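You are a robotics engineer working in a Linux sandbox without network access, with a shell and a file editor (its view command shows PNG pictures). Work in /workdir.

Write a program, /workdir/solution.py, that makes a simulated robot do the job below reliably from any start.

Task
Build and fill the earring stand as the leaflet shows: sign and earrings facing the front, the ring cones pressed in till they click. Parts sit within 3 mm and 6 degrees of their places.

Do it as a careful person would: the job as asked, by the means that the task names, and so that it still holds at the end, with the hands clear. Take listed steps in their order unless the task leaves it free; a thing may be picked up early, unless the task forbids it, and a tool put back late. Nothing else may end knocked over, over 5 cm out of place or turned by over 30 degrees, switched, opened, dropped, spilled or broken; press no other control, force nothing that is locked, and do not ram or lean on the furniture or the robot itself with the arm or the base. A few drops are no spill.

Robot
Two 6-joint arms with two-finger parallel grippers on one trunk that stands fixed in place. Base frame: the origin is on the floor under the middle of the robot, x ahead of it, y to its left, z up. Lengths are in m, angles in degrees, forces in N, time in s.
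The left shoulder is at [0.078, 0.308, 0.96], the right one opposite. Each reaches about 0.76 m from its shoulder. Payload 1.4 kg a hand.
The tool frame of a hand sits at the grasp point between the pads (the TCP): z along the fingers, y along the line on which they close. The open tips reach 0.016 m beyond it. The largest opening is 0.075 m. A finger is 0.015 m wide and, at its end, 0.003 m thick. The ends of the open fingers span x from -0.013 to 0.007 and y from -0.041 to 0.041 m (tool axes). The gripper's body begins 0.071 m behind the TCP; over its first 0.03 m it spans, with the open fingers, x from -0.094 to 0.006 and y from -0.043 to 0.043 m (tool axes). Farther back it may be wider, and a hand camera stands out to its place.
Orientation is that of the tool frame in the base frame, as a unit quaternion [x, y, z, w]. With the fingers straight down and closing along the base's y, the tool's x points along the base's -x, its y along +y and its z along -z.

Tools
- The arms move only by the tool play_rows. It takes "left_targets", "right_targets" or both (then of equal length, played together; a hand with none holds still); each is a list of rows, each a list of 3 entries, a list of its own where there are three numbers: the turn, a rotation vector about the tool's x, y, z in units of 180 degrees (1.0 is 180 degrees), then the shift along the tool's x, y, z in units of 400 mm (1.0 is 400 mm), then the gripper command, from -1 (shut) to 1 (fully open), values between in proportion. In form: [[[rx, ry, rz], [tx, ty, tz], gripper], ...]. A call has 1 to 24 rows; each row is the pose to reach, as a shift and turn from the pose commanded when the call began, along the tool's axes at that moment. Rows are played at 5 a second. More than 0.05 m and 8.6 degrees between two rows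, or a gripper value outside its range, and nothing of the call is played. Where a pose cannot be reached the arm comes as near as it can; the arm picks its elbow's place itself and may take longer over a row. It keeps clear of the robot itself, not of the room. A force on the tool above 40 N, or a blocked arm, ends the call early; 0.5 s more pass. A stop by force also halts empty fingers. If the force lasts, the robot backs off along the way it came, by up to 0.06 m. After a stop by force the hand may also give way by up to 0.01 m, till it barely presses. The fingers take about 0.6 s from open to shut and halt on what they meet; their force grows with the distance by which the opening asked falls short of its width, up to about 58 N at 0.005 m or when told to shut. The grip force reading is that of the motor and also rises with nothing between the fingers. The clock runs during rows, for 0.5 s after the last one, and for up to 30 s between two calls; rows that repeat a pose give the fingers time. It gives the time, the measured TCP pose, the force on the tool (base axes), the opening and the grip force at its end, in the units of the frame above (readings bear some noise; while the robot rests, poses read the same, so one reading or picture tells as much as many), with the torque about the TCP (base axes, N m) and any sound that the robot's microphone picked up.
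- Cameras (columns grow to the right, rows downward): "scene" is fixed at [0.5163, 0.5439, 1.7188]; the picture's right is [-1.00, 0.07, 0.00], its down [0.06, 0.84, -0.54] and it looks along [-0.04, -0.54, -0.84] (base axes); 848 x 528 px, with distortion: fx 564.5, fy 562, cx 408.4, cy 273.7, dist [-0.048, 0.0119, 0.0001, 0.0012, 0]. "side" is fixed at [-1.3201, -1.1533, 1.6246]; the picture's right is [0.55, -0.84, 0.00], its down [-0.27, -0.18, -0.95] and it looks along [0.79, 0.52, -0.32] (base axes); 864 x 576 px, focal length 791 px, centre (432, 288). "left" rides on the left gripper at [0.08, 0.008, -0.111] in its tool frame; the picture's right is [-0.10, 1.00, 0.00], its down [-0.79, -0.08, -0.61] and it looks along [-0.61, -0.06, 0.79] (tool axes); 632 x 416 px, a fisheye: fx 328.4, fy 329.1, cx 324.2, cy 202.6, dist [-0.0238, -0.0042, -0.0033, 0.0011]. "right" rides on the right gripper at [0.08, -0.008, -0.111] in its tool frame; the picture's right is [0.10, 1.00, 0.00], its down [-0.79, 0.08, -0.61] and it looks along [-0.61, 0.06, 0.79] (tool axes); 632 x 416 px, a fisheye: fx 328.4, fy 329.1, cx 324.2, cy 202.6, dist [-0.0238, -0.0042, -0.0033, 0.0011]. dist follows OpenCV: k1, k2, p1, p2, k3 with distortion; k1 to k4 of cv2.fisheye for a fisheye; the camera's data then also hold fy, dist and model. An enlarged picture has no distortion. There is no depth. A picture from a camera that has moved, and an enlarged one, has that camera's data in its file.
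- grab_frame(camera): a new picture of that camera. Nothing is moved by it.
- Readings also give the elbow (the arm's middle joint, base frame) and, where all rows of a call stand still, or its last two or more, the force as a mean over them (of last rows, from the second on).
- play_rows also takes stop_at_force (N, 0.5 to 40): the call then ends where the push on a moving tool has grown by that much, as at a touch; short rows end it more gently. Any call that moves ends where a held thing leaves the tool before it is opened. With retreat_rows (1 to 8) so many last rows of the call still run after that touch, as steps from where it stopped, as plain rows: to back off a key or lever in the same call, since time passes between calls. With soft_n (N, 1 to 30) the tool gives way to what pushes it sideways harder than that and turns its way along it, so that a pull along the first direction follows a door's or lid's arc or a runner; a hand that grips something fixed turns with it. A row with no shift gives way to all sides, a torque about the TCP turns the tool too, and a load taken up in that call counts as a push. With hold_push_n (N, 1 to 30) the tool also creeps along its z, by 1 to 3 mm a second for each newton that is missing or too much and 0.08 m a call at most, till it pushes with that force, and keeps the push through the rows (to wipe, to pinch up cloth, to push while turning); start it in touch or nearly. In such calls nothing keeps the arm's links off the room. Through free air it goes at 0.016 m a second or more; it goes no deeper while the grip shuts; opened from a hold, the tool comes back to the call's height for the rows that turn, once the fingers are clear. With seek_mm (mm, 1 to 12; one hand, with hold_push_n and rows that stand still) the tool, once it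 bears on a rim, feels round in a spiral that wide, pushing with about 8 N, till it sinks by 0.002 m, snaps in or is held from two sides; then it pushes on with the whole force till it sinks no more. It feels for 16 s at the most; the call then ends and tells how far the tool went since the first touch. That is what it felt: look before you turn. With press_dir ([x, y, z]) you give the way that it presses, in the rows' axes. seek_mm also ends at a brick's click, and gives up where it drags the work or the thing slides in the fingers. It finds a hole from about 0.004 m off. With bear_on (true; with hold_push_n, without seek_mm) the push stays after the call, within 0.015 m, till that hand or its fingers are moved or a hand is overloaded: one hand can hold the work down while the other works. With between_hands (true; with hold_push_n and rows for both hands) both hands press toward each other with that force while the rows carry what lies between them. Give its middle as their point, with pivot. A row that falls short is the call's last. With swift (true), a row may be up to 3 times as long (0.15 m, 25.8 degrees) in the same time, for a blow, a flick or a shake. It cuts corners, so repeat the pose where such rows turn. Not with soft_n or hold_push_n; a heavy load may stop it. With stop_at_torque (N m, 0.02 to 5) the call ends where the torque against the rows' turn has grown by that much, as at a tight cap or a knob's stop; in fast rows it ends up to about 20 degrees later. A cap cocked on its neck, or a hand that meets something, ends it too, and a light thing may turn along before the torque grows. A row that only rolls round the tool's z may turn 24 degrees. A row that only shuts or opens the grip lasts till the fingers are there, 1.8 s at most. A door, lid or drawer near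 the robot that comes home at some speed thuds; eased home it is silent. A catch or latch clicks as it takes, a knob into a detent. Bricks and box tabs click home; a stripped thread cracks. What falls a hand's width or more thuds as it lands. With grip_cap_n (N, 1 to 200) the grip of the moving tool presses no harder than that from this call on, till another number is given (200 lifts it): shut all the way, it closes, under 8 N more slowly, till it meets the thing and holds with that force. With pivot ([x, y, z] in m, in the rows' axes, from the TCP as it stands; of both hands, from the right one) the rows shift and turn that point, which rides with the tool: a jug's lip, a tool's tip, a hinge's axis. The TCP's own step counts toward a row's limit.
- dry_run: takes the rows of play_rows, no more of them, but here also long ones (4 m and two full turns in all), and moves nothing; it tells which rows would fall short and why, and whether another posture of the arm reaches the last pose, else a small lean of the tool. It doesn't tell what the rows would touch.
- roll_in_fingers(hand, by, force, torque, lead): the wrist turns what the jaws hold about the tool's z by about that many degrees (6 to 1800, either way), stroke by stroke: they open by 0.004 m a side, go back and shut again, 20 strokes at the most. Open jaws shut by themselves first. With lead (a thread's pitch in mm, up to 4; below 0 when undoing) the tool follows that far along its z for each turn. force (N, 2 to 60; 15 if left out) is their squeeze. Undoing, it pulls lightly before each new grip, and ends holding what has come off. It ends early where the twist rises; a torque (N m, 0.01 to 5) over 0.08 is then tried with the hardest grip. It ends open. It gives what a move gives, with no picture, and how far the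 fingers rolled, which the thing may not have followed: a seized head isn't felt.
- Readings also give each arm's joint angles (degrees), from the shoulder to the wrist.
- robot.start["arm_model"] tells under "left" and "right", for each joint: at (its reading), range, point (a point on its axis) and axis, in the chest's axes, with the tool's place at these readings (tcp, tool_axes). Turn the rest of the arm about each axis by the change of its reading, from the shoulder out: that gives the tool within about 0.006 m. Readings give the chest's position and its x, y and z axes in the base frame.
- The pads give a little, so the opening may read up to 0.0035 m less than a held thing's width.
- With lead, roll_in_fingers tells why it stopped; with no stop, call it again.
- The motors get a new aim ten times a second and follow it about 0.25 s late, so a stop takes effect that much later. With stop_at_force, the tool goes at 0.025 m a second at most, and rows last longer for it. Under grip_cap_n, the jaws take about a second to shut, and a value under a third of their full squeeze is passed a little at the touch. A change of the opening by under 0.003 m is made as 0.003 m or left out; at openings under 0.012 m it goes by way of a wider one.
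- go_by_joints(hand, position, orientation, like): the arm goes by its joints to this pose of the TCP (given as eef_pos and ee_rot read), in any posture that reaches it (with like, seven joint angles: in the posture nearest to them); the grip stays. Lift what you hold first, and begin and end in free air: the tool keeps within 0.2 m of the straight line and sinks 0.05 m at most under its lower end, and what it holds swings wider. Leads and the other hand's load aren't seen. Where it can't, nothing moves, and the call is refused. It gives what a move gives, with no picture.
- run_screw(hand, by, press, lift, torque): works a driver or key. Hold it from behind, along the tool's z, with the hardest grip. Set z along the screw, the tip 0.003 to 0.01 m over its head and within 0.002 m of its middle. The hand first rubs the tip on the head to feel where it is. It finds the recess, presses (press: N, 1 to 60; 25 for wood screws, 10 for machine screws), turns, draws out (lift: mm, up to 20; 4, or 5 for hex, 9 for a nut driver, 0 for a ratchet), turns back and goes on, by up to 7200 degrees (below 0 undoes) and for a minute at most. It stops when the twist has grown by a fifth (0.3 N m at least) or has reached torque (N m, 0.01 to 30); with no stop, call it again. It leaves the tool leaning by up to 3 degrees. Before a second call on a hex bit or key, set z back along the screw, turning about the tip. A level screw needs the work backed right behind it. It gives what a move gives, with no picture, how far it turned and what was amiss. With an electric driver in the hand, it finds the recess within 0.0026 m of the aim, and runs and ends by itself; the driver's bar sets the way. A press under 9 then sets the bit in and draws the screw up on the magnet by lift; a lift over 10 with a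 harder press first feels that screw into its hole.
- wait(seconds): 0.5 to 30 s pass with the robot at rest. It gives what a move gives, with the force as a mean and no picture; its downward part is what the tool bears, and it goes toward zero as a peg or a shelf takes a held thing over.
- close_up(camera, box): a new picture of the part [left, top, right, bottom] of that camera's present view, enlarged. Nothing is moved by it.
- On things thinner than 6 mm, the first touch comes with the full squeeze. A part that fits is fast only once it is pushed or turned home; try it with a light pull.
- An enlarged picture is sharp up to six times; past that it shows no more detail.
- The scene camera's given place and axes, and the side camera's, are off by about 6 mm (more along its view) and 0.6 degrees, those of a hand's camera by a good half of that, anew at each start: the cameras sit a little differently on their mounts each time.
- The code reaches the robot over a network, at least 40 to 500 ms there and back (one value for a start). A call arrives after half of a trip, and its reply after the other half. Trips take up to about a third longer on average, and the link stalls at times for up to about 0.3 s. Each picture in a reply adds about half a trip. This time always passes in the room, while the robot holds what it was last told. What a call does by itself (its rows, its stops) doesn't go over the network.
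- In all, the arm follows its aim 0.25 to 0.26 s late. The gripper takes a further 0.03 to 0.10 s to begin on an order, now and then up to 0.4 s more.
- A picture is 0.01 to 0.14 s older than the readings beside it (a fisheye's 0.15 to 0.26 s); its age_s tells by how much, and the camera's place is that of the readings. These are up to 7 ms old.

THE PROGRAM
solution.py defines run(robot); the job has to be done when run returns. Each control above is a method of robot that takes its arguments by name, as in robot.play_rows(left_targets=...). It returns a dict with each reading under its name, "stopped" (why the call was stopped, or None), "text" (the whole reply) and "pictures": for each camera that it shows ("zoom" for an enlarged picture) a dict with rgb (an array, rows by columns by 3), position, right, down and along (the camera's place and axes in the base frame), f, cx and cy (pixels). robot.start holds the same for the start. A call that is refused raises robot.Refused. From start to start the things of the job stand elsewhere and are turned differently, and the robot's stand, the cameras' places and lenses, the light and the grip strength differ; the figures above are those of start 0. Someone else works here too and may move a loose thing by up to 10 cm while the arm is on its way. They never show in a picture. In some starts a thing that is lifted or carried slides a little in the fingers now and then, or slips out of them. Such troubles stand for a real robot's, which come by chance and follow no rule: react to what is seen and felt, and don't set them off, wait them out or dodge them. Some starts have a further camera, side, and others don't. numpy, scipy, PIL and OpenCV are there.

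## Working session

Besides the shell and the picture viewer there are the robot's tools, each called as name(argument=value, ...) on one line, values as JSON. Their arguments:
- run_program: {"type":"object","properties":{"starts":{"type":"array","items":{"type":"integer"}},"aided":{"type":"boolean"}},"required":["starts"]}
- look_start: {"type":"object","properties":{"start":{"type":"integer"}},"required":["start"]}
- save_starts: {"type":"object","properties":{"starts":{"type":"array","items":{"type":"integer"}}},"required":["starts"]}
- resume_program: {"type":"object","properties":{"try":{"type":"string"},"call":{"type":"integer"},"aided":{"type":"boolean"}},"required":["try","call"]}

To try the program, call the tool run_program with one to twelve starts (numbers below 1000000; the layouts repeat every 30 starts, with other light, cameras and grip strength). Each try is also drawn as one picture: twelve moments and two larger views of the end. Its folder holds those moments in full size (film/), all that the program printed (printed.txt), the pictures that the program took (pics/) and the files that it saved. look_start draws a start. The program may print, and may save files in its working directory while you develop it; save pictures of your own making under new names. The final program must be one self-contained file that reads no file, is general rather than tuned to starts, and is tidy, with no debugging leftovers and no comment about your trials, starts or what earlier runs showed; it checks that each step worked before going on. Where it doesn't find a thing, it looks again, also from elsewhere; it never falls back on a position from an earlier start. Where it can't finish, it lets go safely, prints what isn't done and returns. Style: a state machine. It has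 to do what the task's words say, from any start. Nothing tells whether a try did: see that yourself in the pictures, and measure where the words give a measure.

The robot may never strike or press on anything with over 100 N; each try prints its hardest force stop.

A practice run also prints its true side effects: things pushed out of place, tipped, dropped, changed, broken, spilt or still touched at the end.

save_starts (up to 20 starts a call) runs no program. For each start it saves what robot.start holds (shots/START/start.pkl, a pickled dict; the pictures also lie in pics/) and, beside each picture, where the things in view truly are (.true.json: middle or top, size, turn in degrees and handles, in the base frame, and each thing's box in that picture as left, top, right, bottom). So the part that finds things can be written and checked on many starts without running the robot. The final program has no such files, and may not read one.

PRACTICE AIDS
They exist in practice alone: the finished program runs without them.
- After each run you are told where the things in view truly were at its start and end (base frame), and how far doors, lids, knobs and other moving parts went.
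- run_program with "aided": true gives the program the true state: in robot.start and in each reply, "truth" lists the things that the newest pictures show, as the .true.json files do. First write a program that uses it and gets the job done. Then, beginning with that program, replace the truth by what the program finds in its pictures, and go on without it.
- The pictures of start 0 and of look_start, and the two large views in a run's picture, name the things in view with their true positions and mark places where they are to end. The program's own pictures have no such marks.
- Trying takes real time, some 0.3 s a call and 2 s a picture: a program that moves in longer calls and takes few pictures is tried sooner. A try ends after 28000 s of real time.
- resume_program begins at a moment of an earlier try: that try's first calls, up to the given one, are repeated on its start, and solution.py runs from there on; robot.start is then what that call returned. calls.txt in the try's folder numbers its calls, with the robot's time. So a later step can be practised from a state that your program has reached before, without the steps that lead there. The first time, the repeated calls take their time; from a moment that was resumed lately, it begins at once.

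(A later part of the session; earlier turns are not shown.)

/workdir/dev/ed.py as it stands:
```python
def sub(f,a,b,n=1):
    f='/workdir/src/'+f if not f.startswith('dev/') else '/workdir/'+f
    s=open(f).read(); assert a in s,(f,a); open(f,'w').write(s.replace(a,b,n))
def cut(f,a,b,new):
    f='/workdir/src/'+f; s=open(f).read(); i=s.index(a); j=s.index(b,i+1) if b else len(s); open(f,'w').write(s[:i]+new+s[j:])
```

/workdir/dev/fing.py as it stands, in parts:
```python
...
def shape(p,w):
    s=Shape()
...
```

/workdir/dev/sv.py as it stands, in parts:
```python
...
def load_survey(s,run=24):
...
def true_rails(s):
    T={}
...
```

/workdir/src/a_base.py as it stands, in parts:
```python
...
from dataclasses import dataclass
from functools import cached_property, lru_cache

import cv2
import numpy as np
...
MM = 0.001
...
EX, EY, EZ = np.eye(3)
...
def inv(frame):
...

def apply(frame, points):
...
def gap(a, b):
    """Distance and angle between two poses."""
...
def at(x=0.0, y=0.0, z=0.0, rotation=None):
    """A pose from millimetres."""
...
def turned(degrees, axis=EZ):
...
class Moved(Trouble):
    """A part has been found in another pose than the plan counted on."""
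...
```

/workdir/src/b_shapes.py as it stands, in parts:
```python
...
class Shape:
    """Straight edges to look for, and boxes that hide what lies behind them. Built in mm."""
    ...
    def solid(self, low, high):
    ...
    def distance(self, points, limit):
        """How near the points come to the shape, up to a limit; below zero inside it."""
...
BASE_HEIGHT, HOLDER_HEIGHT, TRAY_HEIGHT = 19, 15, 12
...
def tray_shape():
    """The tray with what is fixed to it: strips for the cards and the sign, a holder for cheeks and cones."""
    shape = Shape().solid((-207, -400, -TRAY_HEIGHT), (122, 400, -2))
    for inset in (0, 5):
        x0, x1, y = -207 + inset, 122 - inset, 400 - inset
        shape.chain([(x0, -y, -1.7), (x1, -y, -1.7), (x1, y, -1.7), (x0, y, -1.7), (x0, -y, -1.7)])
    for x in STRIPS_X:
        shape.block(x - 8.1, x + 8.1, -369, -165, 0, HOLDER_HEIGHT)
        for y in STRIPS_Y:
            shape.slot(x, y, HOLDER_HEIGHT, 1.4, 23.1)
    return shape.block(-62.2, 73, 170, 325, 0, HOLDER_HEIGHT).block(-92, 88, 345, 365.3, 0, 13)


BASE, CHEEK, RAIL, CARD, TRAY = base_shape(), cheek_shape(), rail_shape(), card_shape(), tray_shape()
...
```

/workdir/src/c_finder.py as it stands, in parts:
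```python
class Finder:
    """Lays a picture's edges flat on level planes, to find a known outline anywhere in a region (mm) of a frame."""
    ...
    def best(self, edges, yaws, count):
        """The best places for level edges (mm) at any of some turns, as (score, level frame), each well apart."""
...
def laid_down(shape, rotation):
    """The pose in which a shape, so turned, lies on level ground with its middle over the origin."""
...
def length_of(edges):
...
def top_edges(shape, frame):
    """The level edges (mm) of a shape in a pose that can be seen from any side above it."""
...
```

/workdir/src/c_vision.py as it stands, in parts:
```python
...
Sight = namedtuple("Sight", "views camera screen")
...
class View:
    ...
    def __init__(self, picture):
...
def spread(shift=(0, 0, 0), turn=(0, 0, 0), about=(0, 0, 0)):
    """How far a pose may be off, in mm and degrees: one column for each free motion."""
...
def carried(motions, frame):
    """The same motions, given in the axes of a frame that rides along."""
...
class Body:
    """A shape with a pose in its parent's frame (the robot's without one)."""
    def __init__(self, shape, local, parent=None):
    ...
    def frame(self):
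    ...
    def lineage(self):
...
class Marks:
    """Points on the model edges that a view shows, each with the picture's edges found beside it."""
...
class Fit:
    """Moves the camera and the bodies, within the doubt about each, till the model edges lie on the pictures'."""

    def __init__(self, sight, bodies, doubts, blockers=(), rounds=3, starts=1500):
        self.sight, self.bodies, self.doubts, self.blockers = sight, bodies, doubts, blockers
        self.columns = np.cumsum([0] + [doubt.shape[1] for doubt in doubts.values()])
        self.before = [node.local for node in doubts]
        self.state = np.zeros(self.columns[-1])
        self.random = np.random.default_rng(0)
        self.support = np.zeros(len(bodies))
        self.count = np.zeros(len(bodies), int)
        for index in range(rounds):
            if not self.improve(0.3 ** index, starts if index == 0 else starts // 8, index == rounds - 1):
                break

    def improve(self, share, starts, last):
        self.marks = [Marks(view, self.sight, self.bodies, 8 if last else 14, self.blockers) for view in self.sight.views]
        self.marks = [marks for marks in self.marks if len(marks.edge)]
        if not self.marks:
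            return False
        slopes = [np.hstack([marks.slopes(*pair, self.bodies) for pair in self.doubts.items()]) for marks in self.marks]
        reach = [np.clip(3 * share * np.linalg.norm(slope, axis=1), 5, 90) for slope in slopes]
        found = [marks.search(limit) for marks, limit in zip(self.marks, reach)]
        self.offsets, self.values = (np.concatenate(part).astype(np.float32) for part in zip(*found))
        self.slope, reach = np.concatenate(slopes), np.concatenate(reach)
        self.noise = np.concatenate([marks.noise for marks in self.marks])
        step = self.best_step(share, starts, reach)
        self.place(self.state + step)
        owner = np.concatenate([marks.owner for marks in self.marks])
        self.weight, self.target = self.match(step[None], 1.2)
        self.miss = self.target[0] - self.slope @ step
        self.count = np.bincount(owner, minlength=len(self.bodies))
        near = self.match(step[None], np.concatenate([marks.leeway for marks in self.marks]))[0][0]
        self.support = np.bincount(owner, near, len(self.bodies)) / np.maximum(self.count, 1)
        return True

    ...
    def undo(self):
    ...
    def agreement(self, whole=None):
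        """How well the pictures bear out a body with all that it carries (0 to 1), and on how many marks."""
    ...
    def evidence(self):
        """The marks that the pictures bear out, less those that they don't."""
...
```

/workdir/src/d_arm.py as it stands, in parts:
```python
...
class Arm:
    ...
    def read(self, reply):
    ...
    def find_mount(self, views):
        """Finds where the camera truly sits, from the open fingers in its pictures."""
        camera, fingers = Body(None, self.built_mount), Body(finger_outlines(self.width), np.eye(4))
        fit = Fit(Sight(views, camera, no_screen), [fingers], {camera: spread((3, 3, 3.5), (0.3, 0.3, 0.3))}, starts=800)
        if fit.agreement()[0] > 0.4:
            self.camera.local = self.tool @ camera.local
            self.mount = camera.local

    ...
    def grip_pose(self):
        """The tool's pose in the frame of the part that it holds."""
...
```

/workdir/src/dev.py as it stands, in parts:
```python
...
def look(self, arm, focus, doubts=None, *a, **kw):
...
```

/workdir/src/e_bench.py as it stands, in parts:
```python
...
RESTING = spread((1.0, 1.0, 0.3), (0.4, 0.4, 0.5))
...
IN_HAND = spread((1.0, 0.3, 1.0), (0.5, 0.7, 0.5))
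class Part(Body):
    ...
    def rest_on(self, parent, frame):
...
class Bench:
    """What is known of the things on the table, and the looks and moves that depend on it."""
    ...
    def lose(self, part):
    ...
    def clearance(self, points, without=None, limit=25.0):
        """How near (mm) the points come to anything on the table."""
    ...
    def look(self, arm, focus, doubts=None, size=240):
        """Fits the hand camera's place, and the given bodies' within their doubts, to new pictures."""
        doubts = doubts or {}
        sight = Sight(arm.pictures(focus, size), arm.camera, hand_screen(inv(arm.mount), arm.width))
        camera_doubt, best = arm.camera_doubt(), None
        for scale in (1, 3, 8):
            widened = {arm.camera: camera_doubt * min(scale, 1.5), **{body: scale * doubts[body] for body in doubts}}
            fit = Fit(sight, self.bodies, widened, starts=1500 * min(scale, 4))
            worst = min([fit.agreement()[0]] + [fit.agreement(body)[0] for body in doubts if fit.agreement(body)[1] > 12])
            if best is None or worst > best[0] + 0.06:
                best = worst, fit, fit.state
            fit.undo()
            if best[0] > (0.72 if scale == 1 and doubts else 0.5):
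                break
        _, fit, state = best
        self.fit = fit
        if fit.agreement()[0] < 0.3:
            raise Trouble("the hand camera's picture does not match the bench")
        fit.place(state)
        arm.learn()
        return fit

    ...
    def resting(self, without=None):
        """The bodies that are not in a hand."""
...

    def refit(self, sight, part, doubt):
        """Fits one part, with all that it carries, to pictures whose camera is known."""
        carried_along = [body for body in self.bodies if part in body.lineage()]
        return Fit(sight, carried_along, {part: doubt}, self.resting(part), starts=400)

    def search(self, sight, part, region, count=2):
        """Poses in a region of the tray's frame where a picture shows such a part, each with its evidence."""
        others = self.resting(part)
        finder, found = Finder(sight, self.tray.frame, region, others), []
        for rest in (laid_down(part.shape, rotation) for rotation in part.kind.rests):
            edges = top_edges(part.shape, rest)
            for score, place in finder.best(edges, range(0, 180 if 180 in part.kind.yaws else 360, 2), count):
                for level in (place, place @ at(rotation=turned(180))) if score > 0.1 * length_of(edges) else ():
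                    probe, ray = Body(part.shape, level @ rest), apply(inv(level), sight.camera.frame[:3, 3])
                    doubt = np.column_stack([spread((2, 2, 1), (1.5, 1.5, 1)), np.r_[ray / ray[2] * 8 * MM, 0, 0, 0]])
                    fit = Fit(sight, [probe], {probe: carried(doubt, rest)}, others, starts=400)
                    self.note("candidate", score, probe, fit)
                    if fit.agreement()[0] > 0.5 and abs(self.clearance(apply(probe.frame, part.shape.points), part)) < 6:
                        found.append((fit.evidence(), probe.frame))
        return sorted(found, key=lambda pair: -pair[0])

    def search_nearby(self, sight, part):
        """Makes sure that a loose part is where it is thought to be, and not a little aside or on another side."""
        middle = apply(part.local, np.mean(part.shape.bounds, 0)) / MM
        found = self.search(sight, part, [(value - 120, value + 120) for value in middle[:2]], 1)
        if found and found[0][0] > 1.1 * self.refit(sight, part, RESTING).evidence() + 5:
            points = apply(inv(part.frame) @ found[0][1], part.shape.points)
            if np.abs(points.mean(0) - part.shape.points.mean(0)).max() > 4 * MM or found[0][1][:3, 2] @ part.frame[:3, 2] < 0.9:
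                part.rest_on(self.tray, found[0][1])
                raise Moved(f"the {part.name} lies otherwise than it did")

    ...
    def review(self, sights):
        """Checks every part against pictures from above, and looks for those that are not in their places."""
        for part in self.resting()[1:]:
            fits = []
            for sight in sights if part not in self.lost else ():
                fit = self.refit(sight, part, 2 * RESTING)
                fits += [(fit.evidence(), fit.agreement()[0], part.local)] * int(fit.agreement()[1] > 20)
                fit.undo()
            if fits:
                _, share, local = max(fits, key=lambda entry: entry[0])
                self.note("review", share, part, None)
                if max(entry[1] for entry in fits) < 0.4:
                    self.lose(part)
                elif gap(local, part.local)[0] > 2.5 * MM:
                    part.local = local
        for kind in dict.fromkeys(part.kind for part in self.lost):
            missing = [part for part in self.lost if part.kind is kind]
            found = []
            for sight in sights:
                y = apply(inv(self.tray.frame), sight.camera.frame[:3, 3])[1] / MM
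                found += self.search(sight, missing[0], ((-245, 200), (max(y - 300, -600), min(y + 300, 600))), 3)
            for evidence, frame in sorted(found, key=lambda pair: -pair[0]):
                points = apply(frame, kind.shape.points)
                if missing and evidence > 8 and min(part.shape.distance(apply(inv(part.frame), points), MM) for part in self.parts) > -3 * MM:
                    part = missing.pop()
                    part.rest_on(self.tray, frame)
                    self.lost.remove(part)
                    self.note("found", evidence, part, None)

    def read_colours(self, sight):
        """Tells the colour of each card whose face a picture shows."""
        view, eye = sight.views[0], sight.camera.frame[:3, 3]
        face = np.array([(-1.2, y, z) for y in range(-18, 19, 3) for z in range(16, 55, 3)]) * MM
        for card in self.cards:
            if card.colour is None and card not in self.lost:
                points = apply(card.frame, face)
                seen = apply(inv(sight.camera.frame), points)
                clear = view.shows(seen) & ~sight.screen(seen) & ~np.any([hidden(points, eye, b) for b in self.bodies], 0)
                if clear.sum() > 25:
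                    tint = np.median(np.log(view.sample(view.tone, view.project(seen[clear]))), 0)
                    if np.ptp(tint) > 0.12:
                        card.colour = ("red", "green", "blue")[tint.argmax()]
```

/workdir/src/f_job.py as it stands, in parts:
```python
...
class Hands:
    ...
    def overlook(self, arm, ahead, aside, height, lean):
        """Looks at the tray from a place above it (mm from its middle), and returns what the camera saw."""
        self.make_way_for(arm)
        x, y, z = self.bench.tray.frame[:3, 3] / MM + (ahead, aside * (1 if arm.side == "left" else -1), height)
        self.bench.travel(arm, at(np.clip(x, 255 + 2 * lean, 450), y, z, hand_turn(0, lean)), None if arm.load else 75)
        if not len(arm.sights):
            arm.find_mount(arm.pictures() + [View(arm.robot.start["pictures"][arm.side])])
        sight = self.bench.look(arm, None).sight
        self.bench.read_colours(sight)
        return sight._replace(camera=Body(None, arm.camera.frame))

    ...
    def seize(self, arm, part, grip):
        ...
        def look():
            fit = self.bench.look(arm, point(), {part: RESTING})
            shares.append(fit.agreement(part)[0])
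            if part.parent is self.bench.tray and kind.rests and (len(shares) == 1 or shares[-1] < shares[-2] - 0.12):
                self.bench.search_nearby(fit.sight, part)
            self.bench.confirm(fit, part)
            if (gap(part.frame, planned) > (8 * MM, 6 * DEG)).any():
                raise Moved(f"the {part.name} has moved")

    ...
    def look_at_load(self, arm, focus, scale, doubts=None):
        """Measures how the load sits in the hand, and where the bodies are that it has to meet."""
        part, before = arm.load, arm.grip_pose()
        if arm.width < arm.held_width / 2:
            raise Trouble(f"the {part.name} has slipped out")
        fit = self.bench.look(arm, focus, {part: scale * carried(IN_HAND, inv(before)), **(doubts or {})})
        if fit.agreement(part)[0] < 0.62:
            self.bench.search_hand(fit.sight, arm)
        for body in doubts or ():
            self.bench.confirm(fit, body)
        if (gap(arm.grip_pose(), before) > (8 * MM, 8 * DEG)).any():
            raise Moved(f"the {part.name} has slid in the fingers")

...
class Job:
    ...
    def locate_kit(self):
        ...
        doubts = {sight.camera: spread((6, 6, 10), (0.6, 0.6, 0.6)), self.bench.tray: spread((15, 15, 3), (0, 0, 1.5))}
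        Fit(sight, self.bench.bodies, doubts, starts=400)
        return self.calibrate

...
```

View /tmp/a.png

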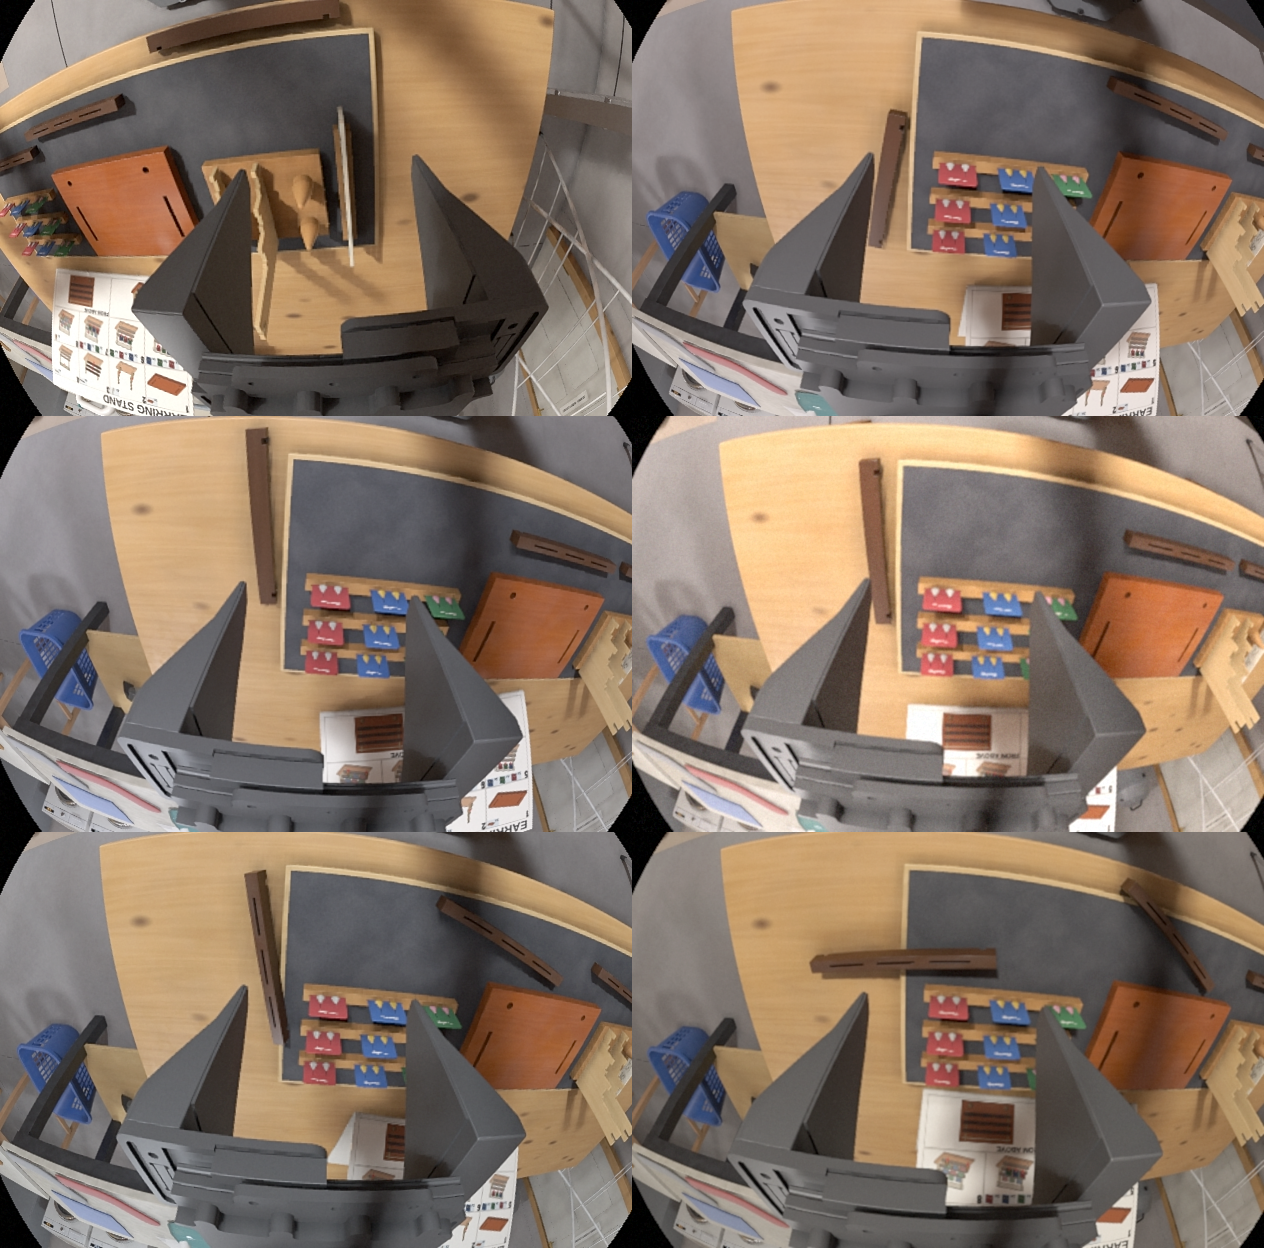

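```bash
cd /workdir; python3 - <<'EOF'
exec(open('/workdir/dev/ed.py').read())
cut('e_bench.py','    def search(self, sight, part, region, count=2):','    def search_nearby','''    def overlaps(self, part, frame):
        """Whether a part in this pose would be inside another one."""
        middles = apply(frame, np.mean(part.shape.boxes, 1))
        return any(body.shape.distance(apply(inv(body.frame), middles), MM) < 0 for body in self.parts if body is not part)

    def search(self, sight, part, region, count):
        """Poses in a region of the tray's frame in which a picture shows such a part, each with its evidence."""
        others = self.resting(part)
        finder, found = Finder(sight, self.tray.frame, region, others), []
        for rest in (laid_down(part.shape, rotation) for rotation in part.kind.rests):
            edges = top_edges(part.shape, rest)
            for score, place in finder.best(edges, range(0, 180 if 180 in part.kind.yaws else 360, 2), count):
                if score < 0.12 * length_of(edges):
                    continue
                symmetric = 180 in part.kind.yaws and abs(rest[2, 2]) > 0.5
                for level, askew in product([place] + [place @ at(rotation=turned(180))] * (not symmetric), (0, 1)):
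                    probe, ray = Body(part.shape, level @ rest), apply(inv(level), sight.camera.frame[:3, 3])
                    doubt = spread((2 + askew, 2, 1), (1 + 3 * askew, 1 + 8 * askew, 1))
                    doubt = np.column_stack([doubt, np.r_[ray / ray[2] * 8 * MM, 0, 0, 0]])
                    fit = Fit(sight, [probe], {probe: carried(doubt, rest)}, others, starts=400 + 800 * askew)
                    self.note("candidate", score, probe, fit)
                    if fit.agreement()[0] > 0.5 and abs(self.clearance(apply(probe.frame, part.shape.points), part)) < 6:
                        found.append((fit.evidence() * (1 - 0.1 * askew), probe.frame))
        return sorted(found, key=lambda pair: -pair[0])

''')
sub('e_bench.py','''                points = apply(frame, kind.shape.points)
                if missing and evidence > 8 and min(part.shape.distance(apply(inv(part.frame), points), MM) for part in self.parts) > -3 * MM:
''','''                if missing and evidence > 8 and not self.overlaps(missing[0], frame):
''')
sub('a_base.py','from functools import cached_property, lru_cache\n','from functools import cached_property, lru_cache\nfrom itertools import product\n')
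EOF
cat > dev/t_sv.py <<'EOF'
exec(open('/workdir/dev/sv.py').read())
V=len(sys.argv)>1
def desc(b,fr):
    l=inv(b.tray.frame)@fr; c=apply(l,np.mean(RAIL.bounds,0))/MM
    return c,math.degrees(math.atan2(l[1,1],l[0,1])),math.degrees(math.acos(np.clip(l[2,2],-1,1))),l[:3,2]
for s in map(int,sys.argv[1:]) if V else (40,48,51,59,45,50,53,55,37,34,39,31):
    b,S=load_survey(s); T=true_rails(s)
    def note(self,what,v,body,fit):
        if what=='found' or (V and what=='candidate' and fit.evidence()>8):
            c,yaw,tilt,up=desc(b,body.frame); t=min(T,key=lambda t:np.linalg.norm(t[0]-c))
            print(s,what,'%.0f'%v,c.round(),'err',(c-t[0]).round(),'yaw %.0f tilt %.0f/%.0f'%((yaw-t[1]+90)%180-90,tilt,t[2]),up.round(1),'' if fit is None else '%.2f/%d ev %.0f'%(*fit.agreement(),fit.evidence()))
    Bench.note=note; t=time.time(); b.review(S); print('   lost',[p.name for p in b.lost],'%.1fs'%(time.time()-t))
EOF
python3 dev/t_sv.py
```

```text
40 found 41 [-142. -265.   10.] err [-0.  0. -1.] yaw -0 tilt 1/0 [-0. -0.  1.] 
40 found 37 [-175.  -36.    8.] err [ 0. -2. -3.] yaw -0 tilt 0/0 [-0. -0.  1.] 
40 found 25 [-196.  -25.   20.] err [-21.   9.   9.] yaw 1 tilt 170/0 [ 0.1  0.1 -1. ] 
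   lost [] 11.2s
48 found 44 [-157.  266.   11.] err [-0.  1.  0.] yaw 0 tilt 1/0 [-0. -0.  1.] 
48 found 43 [-175.  -58.   11.] err [-0.  1.  0.] yaw -0 tilt 0/0 [-0.  0.  1.] 
48 found 20 [-145.  278.    2.] err [12. 13. -9.] yaw 0 tilt 92/0 [ 1.  0. -0.] 
   lost [] 12.0s
51 found 45 [-157.  266.   11.] err [-0.  1. -0.] yaw -0 tilt 1/0 [-0. -0.  1.] 
51 found 44 [-152.    0.   11.] err [-0.  0. -0.] yaw -0 tilt 0/0 [-0. -0.  1.] 
51 found 24 [-122. -427.   -5.] err [-0. -1. -1.] yaw -0 tilt 91/90 [ 0.1 -1.  -0. ] 
   lost [] 12.0s
59 found 40 [-157.  266.   11.] err [-0.  1.  0.] yaw -0 tilt 1/0 [-0. -0.  1.] 
59 found 38 [-152.   -0.   10.] err [-0. -0. -1.] yaw -0 tilt 1/0 [-0.  0.  1.] 
59 found 20 [-148.   -1.   -6.] err [  4.  -1. -17.] yaw -0 tilt 104/0 [-1.   0.  -0.2] 
   lost [] 12.9s
45 found 44 [-152.    1.   11.] err [-0.  1. -0.] yaw -0 tilt 0/0 [-0.  0.  1.] 
45 found 38 [-158.  266.   12.] err [-1.  1.  1.] yaw 0 tilt 1/0 [-0. -0.  1.] 
45 found 32 [-101. -414.    7.] err [ 0.  0. -3.] yaw -1 tilt 4/5 [-0.  -0.1  1. ] 
   lost [] 12.6s
50 found 39 [-157.  266.   11.] err [-0.  1.  0.] yaw -0 tilt 1/0 [-0. -0.  1.] 
50 found 29 [-173.  -49.   10.] err [ 0.  1. -1.] yaw 0 tilt 1/0 [-0.  0.  1.] 
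50 found 19 [ -96. -401.    9.] err [ 1.  1. -2.] yaw -1 tilt 111/6 [-0.9 -0.1 -0.4] 
   lost [] 12.9s
53 found 47 [-157. -116.   10.] err [-0.  1. -1.] yaw 0 tilt 0/0 [-0. -0.  1.] 
53 found 45 [-138.  182.   10.] err [-0.  0. -1.] yaw 0 tilt 0/0 [-0. -0.  1.] 
53 found 36 [ -88. -413.    7.] err [-1.  1.  0.] yaw -0 tilt 17/18 [-0.  -0.3  1. ] 
   lost [] 12.8s
55 found 43 [-157.  266.   10.] err [-0.  1. -1.] yaw -0 tilt 1/0 [-0. -0.  1.] 
55 found 43 [-152.    0.   11.] err [-0.  0. -0.] yaw -0 tilt 1/0 [-0.  0.  1.] 
55 found 29 [ -55. -417.    6.] err [-5. -2. -1.] yaw 0 tilt 0/15 [-0.  0.  1.] 
   lost [] 13.6s
37 found 44 [-113. -324.   10.] err [-0.  0. -1.] yaw -0 tilt 1/0 [-0.  0.  1.] 
37 found 41 [-152.    1.   10.] err [ 0.  1. -1.] yaw 0 tilt 0/0 [ 0. -0.  1.] 
37 found 20 [ 14. 394.  11.] err [-1. -0.  0.] yaw 0 tilt 1/0 [ 0. -0.  1.] 
   lost [] 12.4s
34 found 43 [-152.    0.   11.] err [-0.  0.  0.] yaw -0 tilt 1/0 [-0. -0.  1.] 
34 found 41 [-148. -287.   10.] err [-0.  0. -1.] yaw 0 tilt 1/0 [-0.  0.  1.] 
34 found 30 [-201.  294.   13.] err [1. 1. 2.] yaw 0 tilt 9/0 [-0.1  0.   1. ] 
   lost [] 13.2s
39 found 44 [-152.    0.   11.] err [-0.  0.  0.] yaw -0 tilt 1/0 [-0. -0.  1.] 
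39 found 36 [-182.  300.   11.] err [ 0. -0.  0.] yaw -0 tilt 1/0 [-0. -0.  1.] 
39 found 22 [-148.   -1.   -2.] err [  4.  -1. -13.] yaw 0 tilt 106/0 [-1.  -0.  -0.3] 
   lost [] 13.2s
31 found 44 [-152.    0.   11.] err [-0.  0. -0.] yaw -0 tilt 0/0 [-0. -0.  1.] 
31 found 36 [-143. -265.   11.] err [-1.  0.  0.] yaw -0 tilt 1/0 [-0.  0.  1.] 
31 found 35 [-201.    4.   27.] err [-2. -3. 16.] yaw -1 tilt 9/0 [-0.1  0.1  1. ] 
   lost [] 13.2s
```

```bash
cd /workdir; python3 - <<'EOF'
exec(open('/workdir/dev/ed.py').read())
sub('c_vision.py','''    def __init__(self, sight, bodies, doubts, blockers=(), rounds=3, starts=1500):
        self.sight, self.bodies, self.doubts, self.blockers = sight, bodies, doubts, blockers
''','''    def __init__(self, sights, bodies, doubts, blockers=(), rounds=3, starts=1500):
        self.sights, self.bodies, self.doubts, self.blockers = sights, bodies, doubts, blockers
''')
sub('c_vision.py','''        self.marks = [Marks(view, self.sight, self.bodies, 8 if last else 14, self.blockers) for view in self.sight.views]
''','''        self.marks = [Marks(view, sight, self.bodies, 8 if last else 14, self.blockers)
                      for sight in self.sights for view in sight.views]
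''')
sub('d_arm.py','Fit(Sight(views, camera, no_screen), [fingers]','Fit([Sight(views, camera, no_screen)], [fingers]')
sub('e_bench.py','fit = Fit(sight, self.bodies, widened','fit = Fit([sight], self.bodies, widened')
cut('e_bench.py','    def refit(self, sight, part, doubt):','    def read_colours','''    def refit(self, sights, part, doubt):
        """Fits one part, with all that it carries, to pictures whose cameras are known."""
        carried_along = [body for body in self.bodies if part in body.lineage()]
        return Fit(sights, carried_along, {part: doubt}, self.resting(part), starts=400)

    def overlaps(self, part, frame):
        """Whether a part in this pose would be inside another one."""
        middles = apply(frame, np.mean(part.shape.boxes, 1))
        return any(body.shape.distance(apply(inv(body.frame), middles), MM) < 0 for body in self.parts if body is not part)

    def guesses(self, sight, part, region, count):
        """Where in a region of the tray's frame a picture has the outline of such a part: level frames and poses on them."""
        finder = Finder(sight, self.tray.frame, region, self.resting(part))
        for rest in (laid_down(part.shape, rotation) for rotation in part.kind.rests):
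            edges, half_turn = top_edges(part.shape, rest), 180 in part.kind.yaws
            for score, place in finder.best(edges, range(0, 180 if half_turn else 360, 2), count):
                if score > 0.12 * length_of(edges):
                    yield place, rest
                    if half_turn and abs(rest[2, 2]) < 0.5:
                        yield place @ at(rotation=turned(180)), rest

    def search(self, sights, part, regions, count):
        """Poses in which the pictures show such a part, each with its evidence, the best one first."""
        others, found = self.resting(part), []
        for sight, region in zip(sights, regions):
            for (level, rest), askew in product(self.guesses(sight, part, region, count), (0, 1)):
                probe, ray = Body(part.shape, level @ rest), apply(inv(level), sight.camera.frame[:3, 3])
                doubt = spread((2 + askew, 2, 1), (1 + 3 * askew, 1 + 8 * askew, 1))
                doubt = np.column_stack([doubt, np.r_[ray / ray[2] * 8 * MM, 0, 0, 0]])
                fit = Fit(sights, [probe], {probe: carried(doubt, rest)}, others, starts=400 + 800 * askew)
                self.note("candidate", askew, probe, fit)
                if fit.agreement()[0] > 0.5 and abs(self.clearance(apply(probe.frame, part.shape.points), part)) < 5:
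                    found.append((fit.evidence() * (1 - 0.1 * askew), probe.frame))
        return sorted(found, key=lambda pair: -pair[0])

    def search_nearby(self, sight, part):
        """Makes sure that a loose part is where it is thought to be, and not a little aside or on another side."""
        middle = apply(part.local, np.mean(part.shape.bounds, 0)) / MM
        found = self.search([sight], part, [[(value - 120, value + 120) for value in middle[:2]]], 1)
        if found and found[0][0] > 1.1 * self.refit([sight], part, RESTING).evidence() + 5:
            points = apply(inv(part.frame) @ found[0][1], part.shape.points)
            if np.abs(points.mean(0) - part.shape.points.mean(0)).max() > 4 * MM or found[0][1][:3, 2] @ part.frame[:3, 2] < 0.9:
                part.rest_on(self.tray, found[0][1])
                raise Moved(f"the {part.name} lies otherwise than it did")

    def search_hand(self, sight, arm):
        """Finds the load again after it has slid or turned between the fingers."""
        part, to_part = arm.load, arm.grip_pose()
        before, trials = part.local, []
        for angle in range(-54, 55, 6):
            part.local = before @ to_part @ at(rotation=turned(angle, EY)) @ inv(to_part)
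            fit = Fit([sight], [part], {part: carried(spread((6, 0.3, 6), (0.4, 3, 0.4)), inv(to_part))}, starts=400)
            trials.append((fit.evidence(), part.local))
        part.local = before
        evidence, local = max(trials, key=lambda pair: pair[0])
        own = Fit([sight], [part], {part: carried(IN_HAND / 4, inv(to_part))}, starts=100)
        self.note("hand", evidence, Body(part.shape, inv(before) @ local), own)
        if evidence > own.evidence() + 0.1 * own.agreement()[1] + 3:
            part.local = local

    def review(self, sights):
        """Checks every part against pictures from above, and looks for those that are not in their places."""
        for part in self.resting()[1:]:
            if part not in self.lost:
                before, fit = part.local, self.refit(sights, part, 2 * RESTING)
                share, count = fit.agreement()
                self.note("review", share, part, fit)
                if count < 30 or share < 0.4 or gap(before, part.local)[0] < 2.5 * MM:
                    fit.undo()
                if count >= 30 and share < 0.4:
                    self.lose(part)
        middles = [apply(inv(self.tray.frame), sight.camera.frame[:3, 3])[1] / MM for sight in sights]
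        regions = [((-250, 200), (max(y - 260, -600), min(y + 260, 600))) for y in middles]
        for kind in dict.fromkeys(part.kind for part in self.lost):
            missing = [part for part in self.lost if part.kind is kind]
            for evidence, frame in self.search(sights, missing[0], regions, len(missing)):
                if missing and evidence > 8 and not self.overlaps(missing[0], frame):
                    part = missing.pop()
                    part.rest_on(self.tray, frame)
                    self.lost.remove(part)
                    self.note("found", evidence, part, None)

''')
sub('f_job.py','Fit(sight, self.bench.bodies, doubts, starts=400)','Fit([sight], self.bench.bodies, doubts, starts=400)')
sub('f_job.py','sight = self.bench.look(arm, None).sight\n','sight = self.bench.look(arm, None).sights[0]\n')
sub('f_job.py','self.bench.search_nearby(fit.sight, part)','self.bench.search_nearby(fit.sights[0], part)')
sub('f_job.py','self.bench.search_hand(fit.sight, arm)','self.bench.search_hand(fit.sights[0], arm)')
sub('dev.py','f.sight.views','f.sights[0].views')
EOF
python3 dev/t_sv.py
```

```text
40 found 97 [-142. -265.    9.] err [ 0.  0. -2.] yaw 0 tilt 1/0 [-0. -0.  1.] 
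40 found 78 [-175.  -34.   10.] err [-0.  0. -1.] yaw -0 tilt 1/0 [-0.  0.  1.] 
40 found 42 [-233.  258.   -0.] err [-0.  6.  4.] yaw -0 tilt 89/90 [ 1. -0.  0.] 
   lost [] 14.8s
48 found 119 [-175.  -59.   10.] err [-0.  0. -1.] yaw -0 tilt 1/0 [-0. -0.  1.] 
48 found 106 [-157.  265.   10.] err [ 0.  0. -1.] yaw 0 tilt 0/0 [-0. -0.  1.] 
48 found 39 [-154.  265.   -5.] err [  3.   0. -16.] yaw 0 tilt 92/0 [-1. -0. -0.] 
   lost [] 15.4s
51 found 133 [-152.    0.   10.] err [-0.  0. -1.] yaw -0 tilt 1/0 [-0.  0.  1.] 
51 found 106 [-157.  265.   10.] err [-0.  0. -1.] yaw 0 tilt 0/0 [-0. -0.  1.] 
51 found 67 [-122. -426.   -5.] err [-0. -0. -1.] yaw -0 tilt 91/90 [ 0.1 -1.  -0. ] 
   lost [] 15.4s
59 found 115 [-152.    0.   10.] err [ 0.  0. -1.] yaw -0 tilt 1/0 [-0.  0.  1.] 
59 found 95 [-157.  265.   10.] err [ 0.  0. -1.] yaw 0 tilt 1/0 [-0. -0.  1.] 
59 found 58 [ -94. -426.   -6.] err [-0. -1. -2.] yaw -1 tilt 91/90 [ 0.1 -1.  -0. ] 
   lost [] 15.3s
45 found 120 [-152.    0.   11.] err [-0.  0. -0.] yaw -0 tilt 1/0 [-0. -0.  1.] 
45 found 93 [-157.  265.   10.] err [ 0.  0. -1.] yaw -0 tilt 0/0 [-0. -0.  1.] 
45 found 54 [-101. -414.    9.] err [-0.  0. -1.] yaw -0 tilt 6/5 [-0.  -0.1  1. ] 
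   lost [] 15.6s
50 found 89 [-156.  266.    9.] err [ 1.  1. -2.] yaw -0 tilt 1/0 [-0. -0.  1.] 
50 found 83 [-173.  -49.   10.] err [ 0.  1. -1.] yaw 0 tilt 1/0 [-0.  0.  1.] 
50 found 45 [-153.  266.   -7.] err [  4.   1. -18.] yaw 0 tilt 89/0 [1. 0. 0.] 
   lost [] 15.0s
53 found 126 [-157. -117.   10.] err [-0.  0. -1.] yaw 0 tilt 1/0 [-0.  0.  1.] 
53 found 117 [-138.  182.    9.] err [ 0.  0. -2.] yaw 0 tilt 1/0 [-0.  0.  1.] 
53 found 69 [ -88. -413.    7.] err [-1.  1.  0.] yaw -0 tilt 18/18 [ 0.  -0.3  1. ] 
   lost [] 15.4s
55 found 129 [-152.    0.   10.] err [ 0.  0. -1.] yaw -0 tilt 1/0 [-0. -0.  1.] 
55 found 102 [-157.  265.   10.] err [ 0.  0. -1.] yaw -0 tilt 1/0 [-0. -0.  1.] 
55 found 60 [-148.    1.   -7.] err [  4.   1. -18.] yaw -0 tilt 95/0 [-1.   0.  -0.1] 
   lost [] 15.7s
37 found 115 [-152.    0.   10.] err [-0.  0. -1.] yaw -0 tilt 0/0 [-0. -0.  1.] 
37 found 99 [-113. -324.   10.] err [-0.  0. -1.] yaw -0 tilt 1/0 [-0.  0.  1.] 
37 found 41 [-149.    1.   -5.] err [  3.   1. -16.] yaw -0 tilt 88/0 [ 1. -0.  0.] 
   lost [] 15.3s
34 found 127 [-152.    0.   10.] err [-0.  0. -1.] yaw -0 tilt 1/0 [-0.  0.  1.] 
34 found 101 [-148. -287.   10.] err [-0.  0. -1.] yaw 0 tilt 1/0 [-0.  0.  1.] 
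34 found 62 [-202.  294.   10.] err [ 0.  1. -1.] yaw 0 tilt 0/0 [ 0. -0.  1.] 
   lost [] 16.1s
39 found 132 [-152.    0.   10.] err [-0.  0. -1.] yaw 0 tilt 1/0 [-0. -0.  1.] 
39 found 84 [-182.  300.   12.] err [-0. -0.  1.] yaw -0 tilt 1/0 [-0. -0.  1.] 
39 found 69 [ -27. -433.   -2.] err [-0. -1. -1.] yaw 0 tilt 0/0 [ 0. -0.  1.] 
   lost [] 16.2s
31 found 127 [-152.    0.   10.] err [-0.  0. -1.] yaw -0 tilt 1/0 [-0.  0.  1.] 
31 found 98 [-142. -265.   10.] err [-0.  0. -1.] yaw -0 tilt 1/0 [-0. -0.  1.] 
31 found 97 [-199.    7.   10.] err [ 0.  0. -1.] yaw -0 tilt 3/0 [-0.1  0.   1. ] 
   lost [] 16.0s
```

```bash
cd /workdir; python3 - <<'EOF'
exec(open('/workdir/dev/ed.py').read())
sub('b_shapes.py','Shape().solid((-207, -400, -TRAY_HEIGHT), (122, 400, -2))','Shape().solid((-207, -400, -100), (122, 400, -2))')
sub('e_bench.py','abs(self.clearance(apply(probe.frame, part.shape.points), part)) < 5:','-3 < self.clearance(apply(probe.frame, part.shape.points), part) < 6:')
EOF
python3 dev/t_sv.py | awk 'NR%4==3 || NR%4==0'
```

```text
40 found 42 [-196.  -27.   18.] err [-21.   7.   7.] yaw 0 tilt 9/0 [-0.2 -0.   1. ] 
   lost [] 14.7s
48 found 33 [   5. -435.   -6.] err [ 0. -1. -2.] yaw -0 tilt 90/90 [ 0.2  1.  -0. ] 
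   lost [] 15.2s
51 found 67 [-122. -426.   -5.] err [-0. -0. -1.] yaw -0 tilt 91/90 [ 0.1 -1.  -0. ] 
   lost [] 15.1s
59 found 58 [ -94. -426.   -6.] err [-0. -1. -2.] yaw -1 tilt 91/90 [ 0.1 -1.  -0. ] 
   lost [] 15.2s
45 found 54 [-101. -414.    9.] err [-0.  0. -1.] yaw -0 tilt 6/5 [-0.  -0.1  1. ] 
   lost [] 14.9s
50 found 45 [ -97. -402.   10.] err [-0. -0. -1.] yaw 0 tilt 6/6 [-0.  -0.1  1. ] 
   lost [] 14.4s
53 found 69 [ -88. -413.    7.] err [-1.  1.  0.] yaw -0 tilt 18/18 [ 0.  -0.3  1. ] 
   lost [] 15.0s
55 found 49 [ -50. -415.    7.] err [-0.  0. -0.] yaw 0 tilt 17/15 [-0.  -0.3  1. ] 
   lost [] 15.2s
37 found 34 [ 14. 394.  10.] err [-1. -0. -1.] yaw 0 tilt 1/0 [ 0. -0.  1.] 
   lost [] 13.8s
34 found 62 [-202.  294.   10.] err [ 0.  1. -1.] yaw 0 tilt 0/0 [ 0. -0.  1.] 
   lost [] 13.5s
39 found 69 [ -27. -433.   -2.] err [-0. -1. -1.] yaw 0 tilt 0/0 [ 0. -0.  1.] 
   lost [] 13.7s
31 found 97 [-199.    7.   10.] err [ 0.  0. -1.] yaw -0 tilt 3/0 [-0.1  0.   1. ] 
   lost [] 12.9s
```

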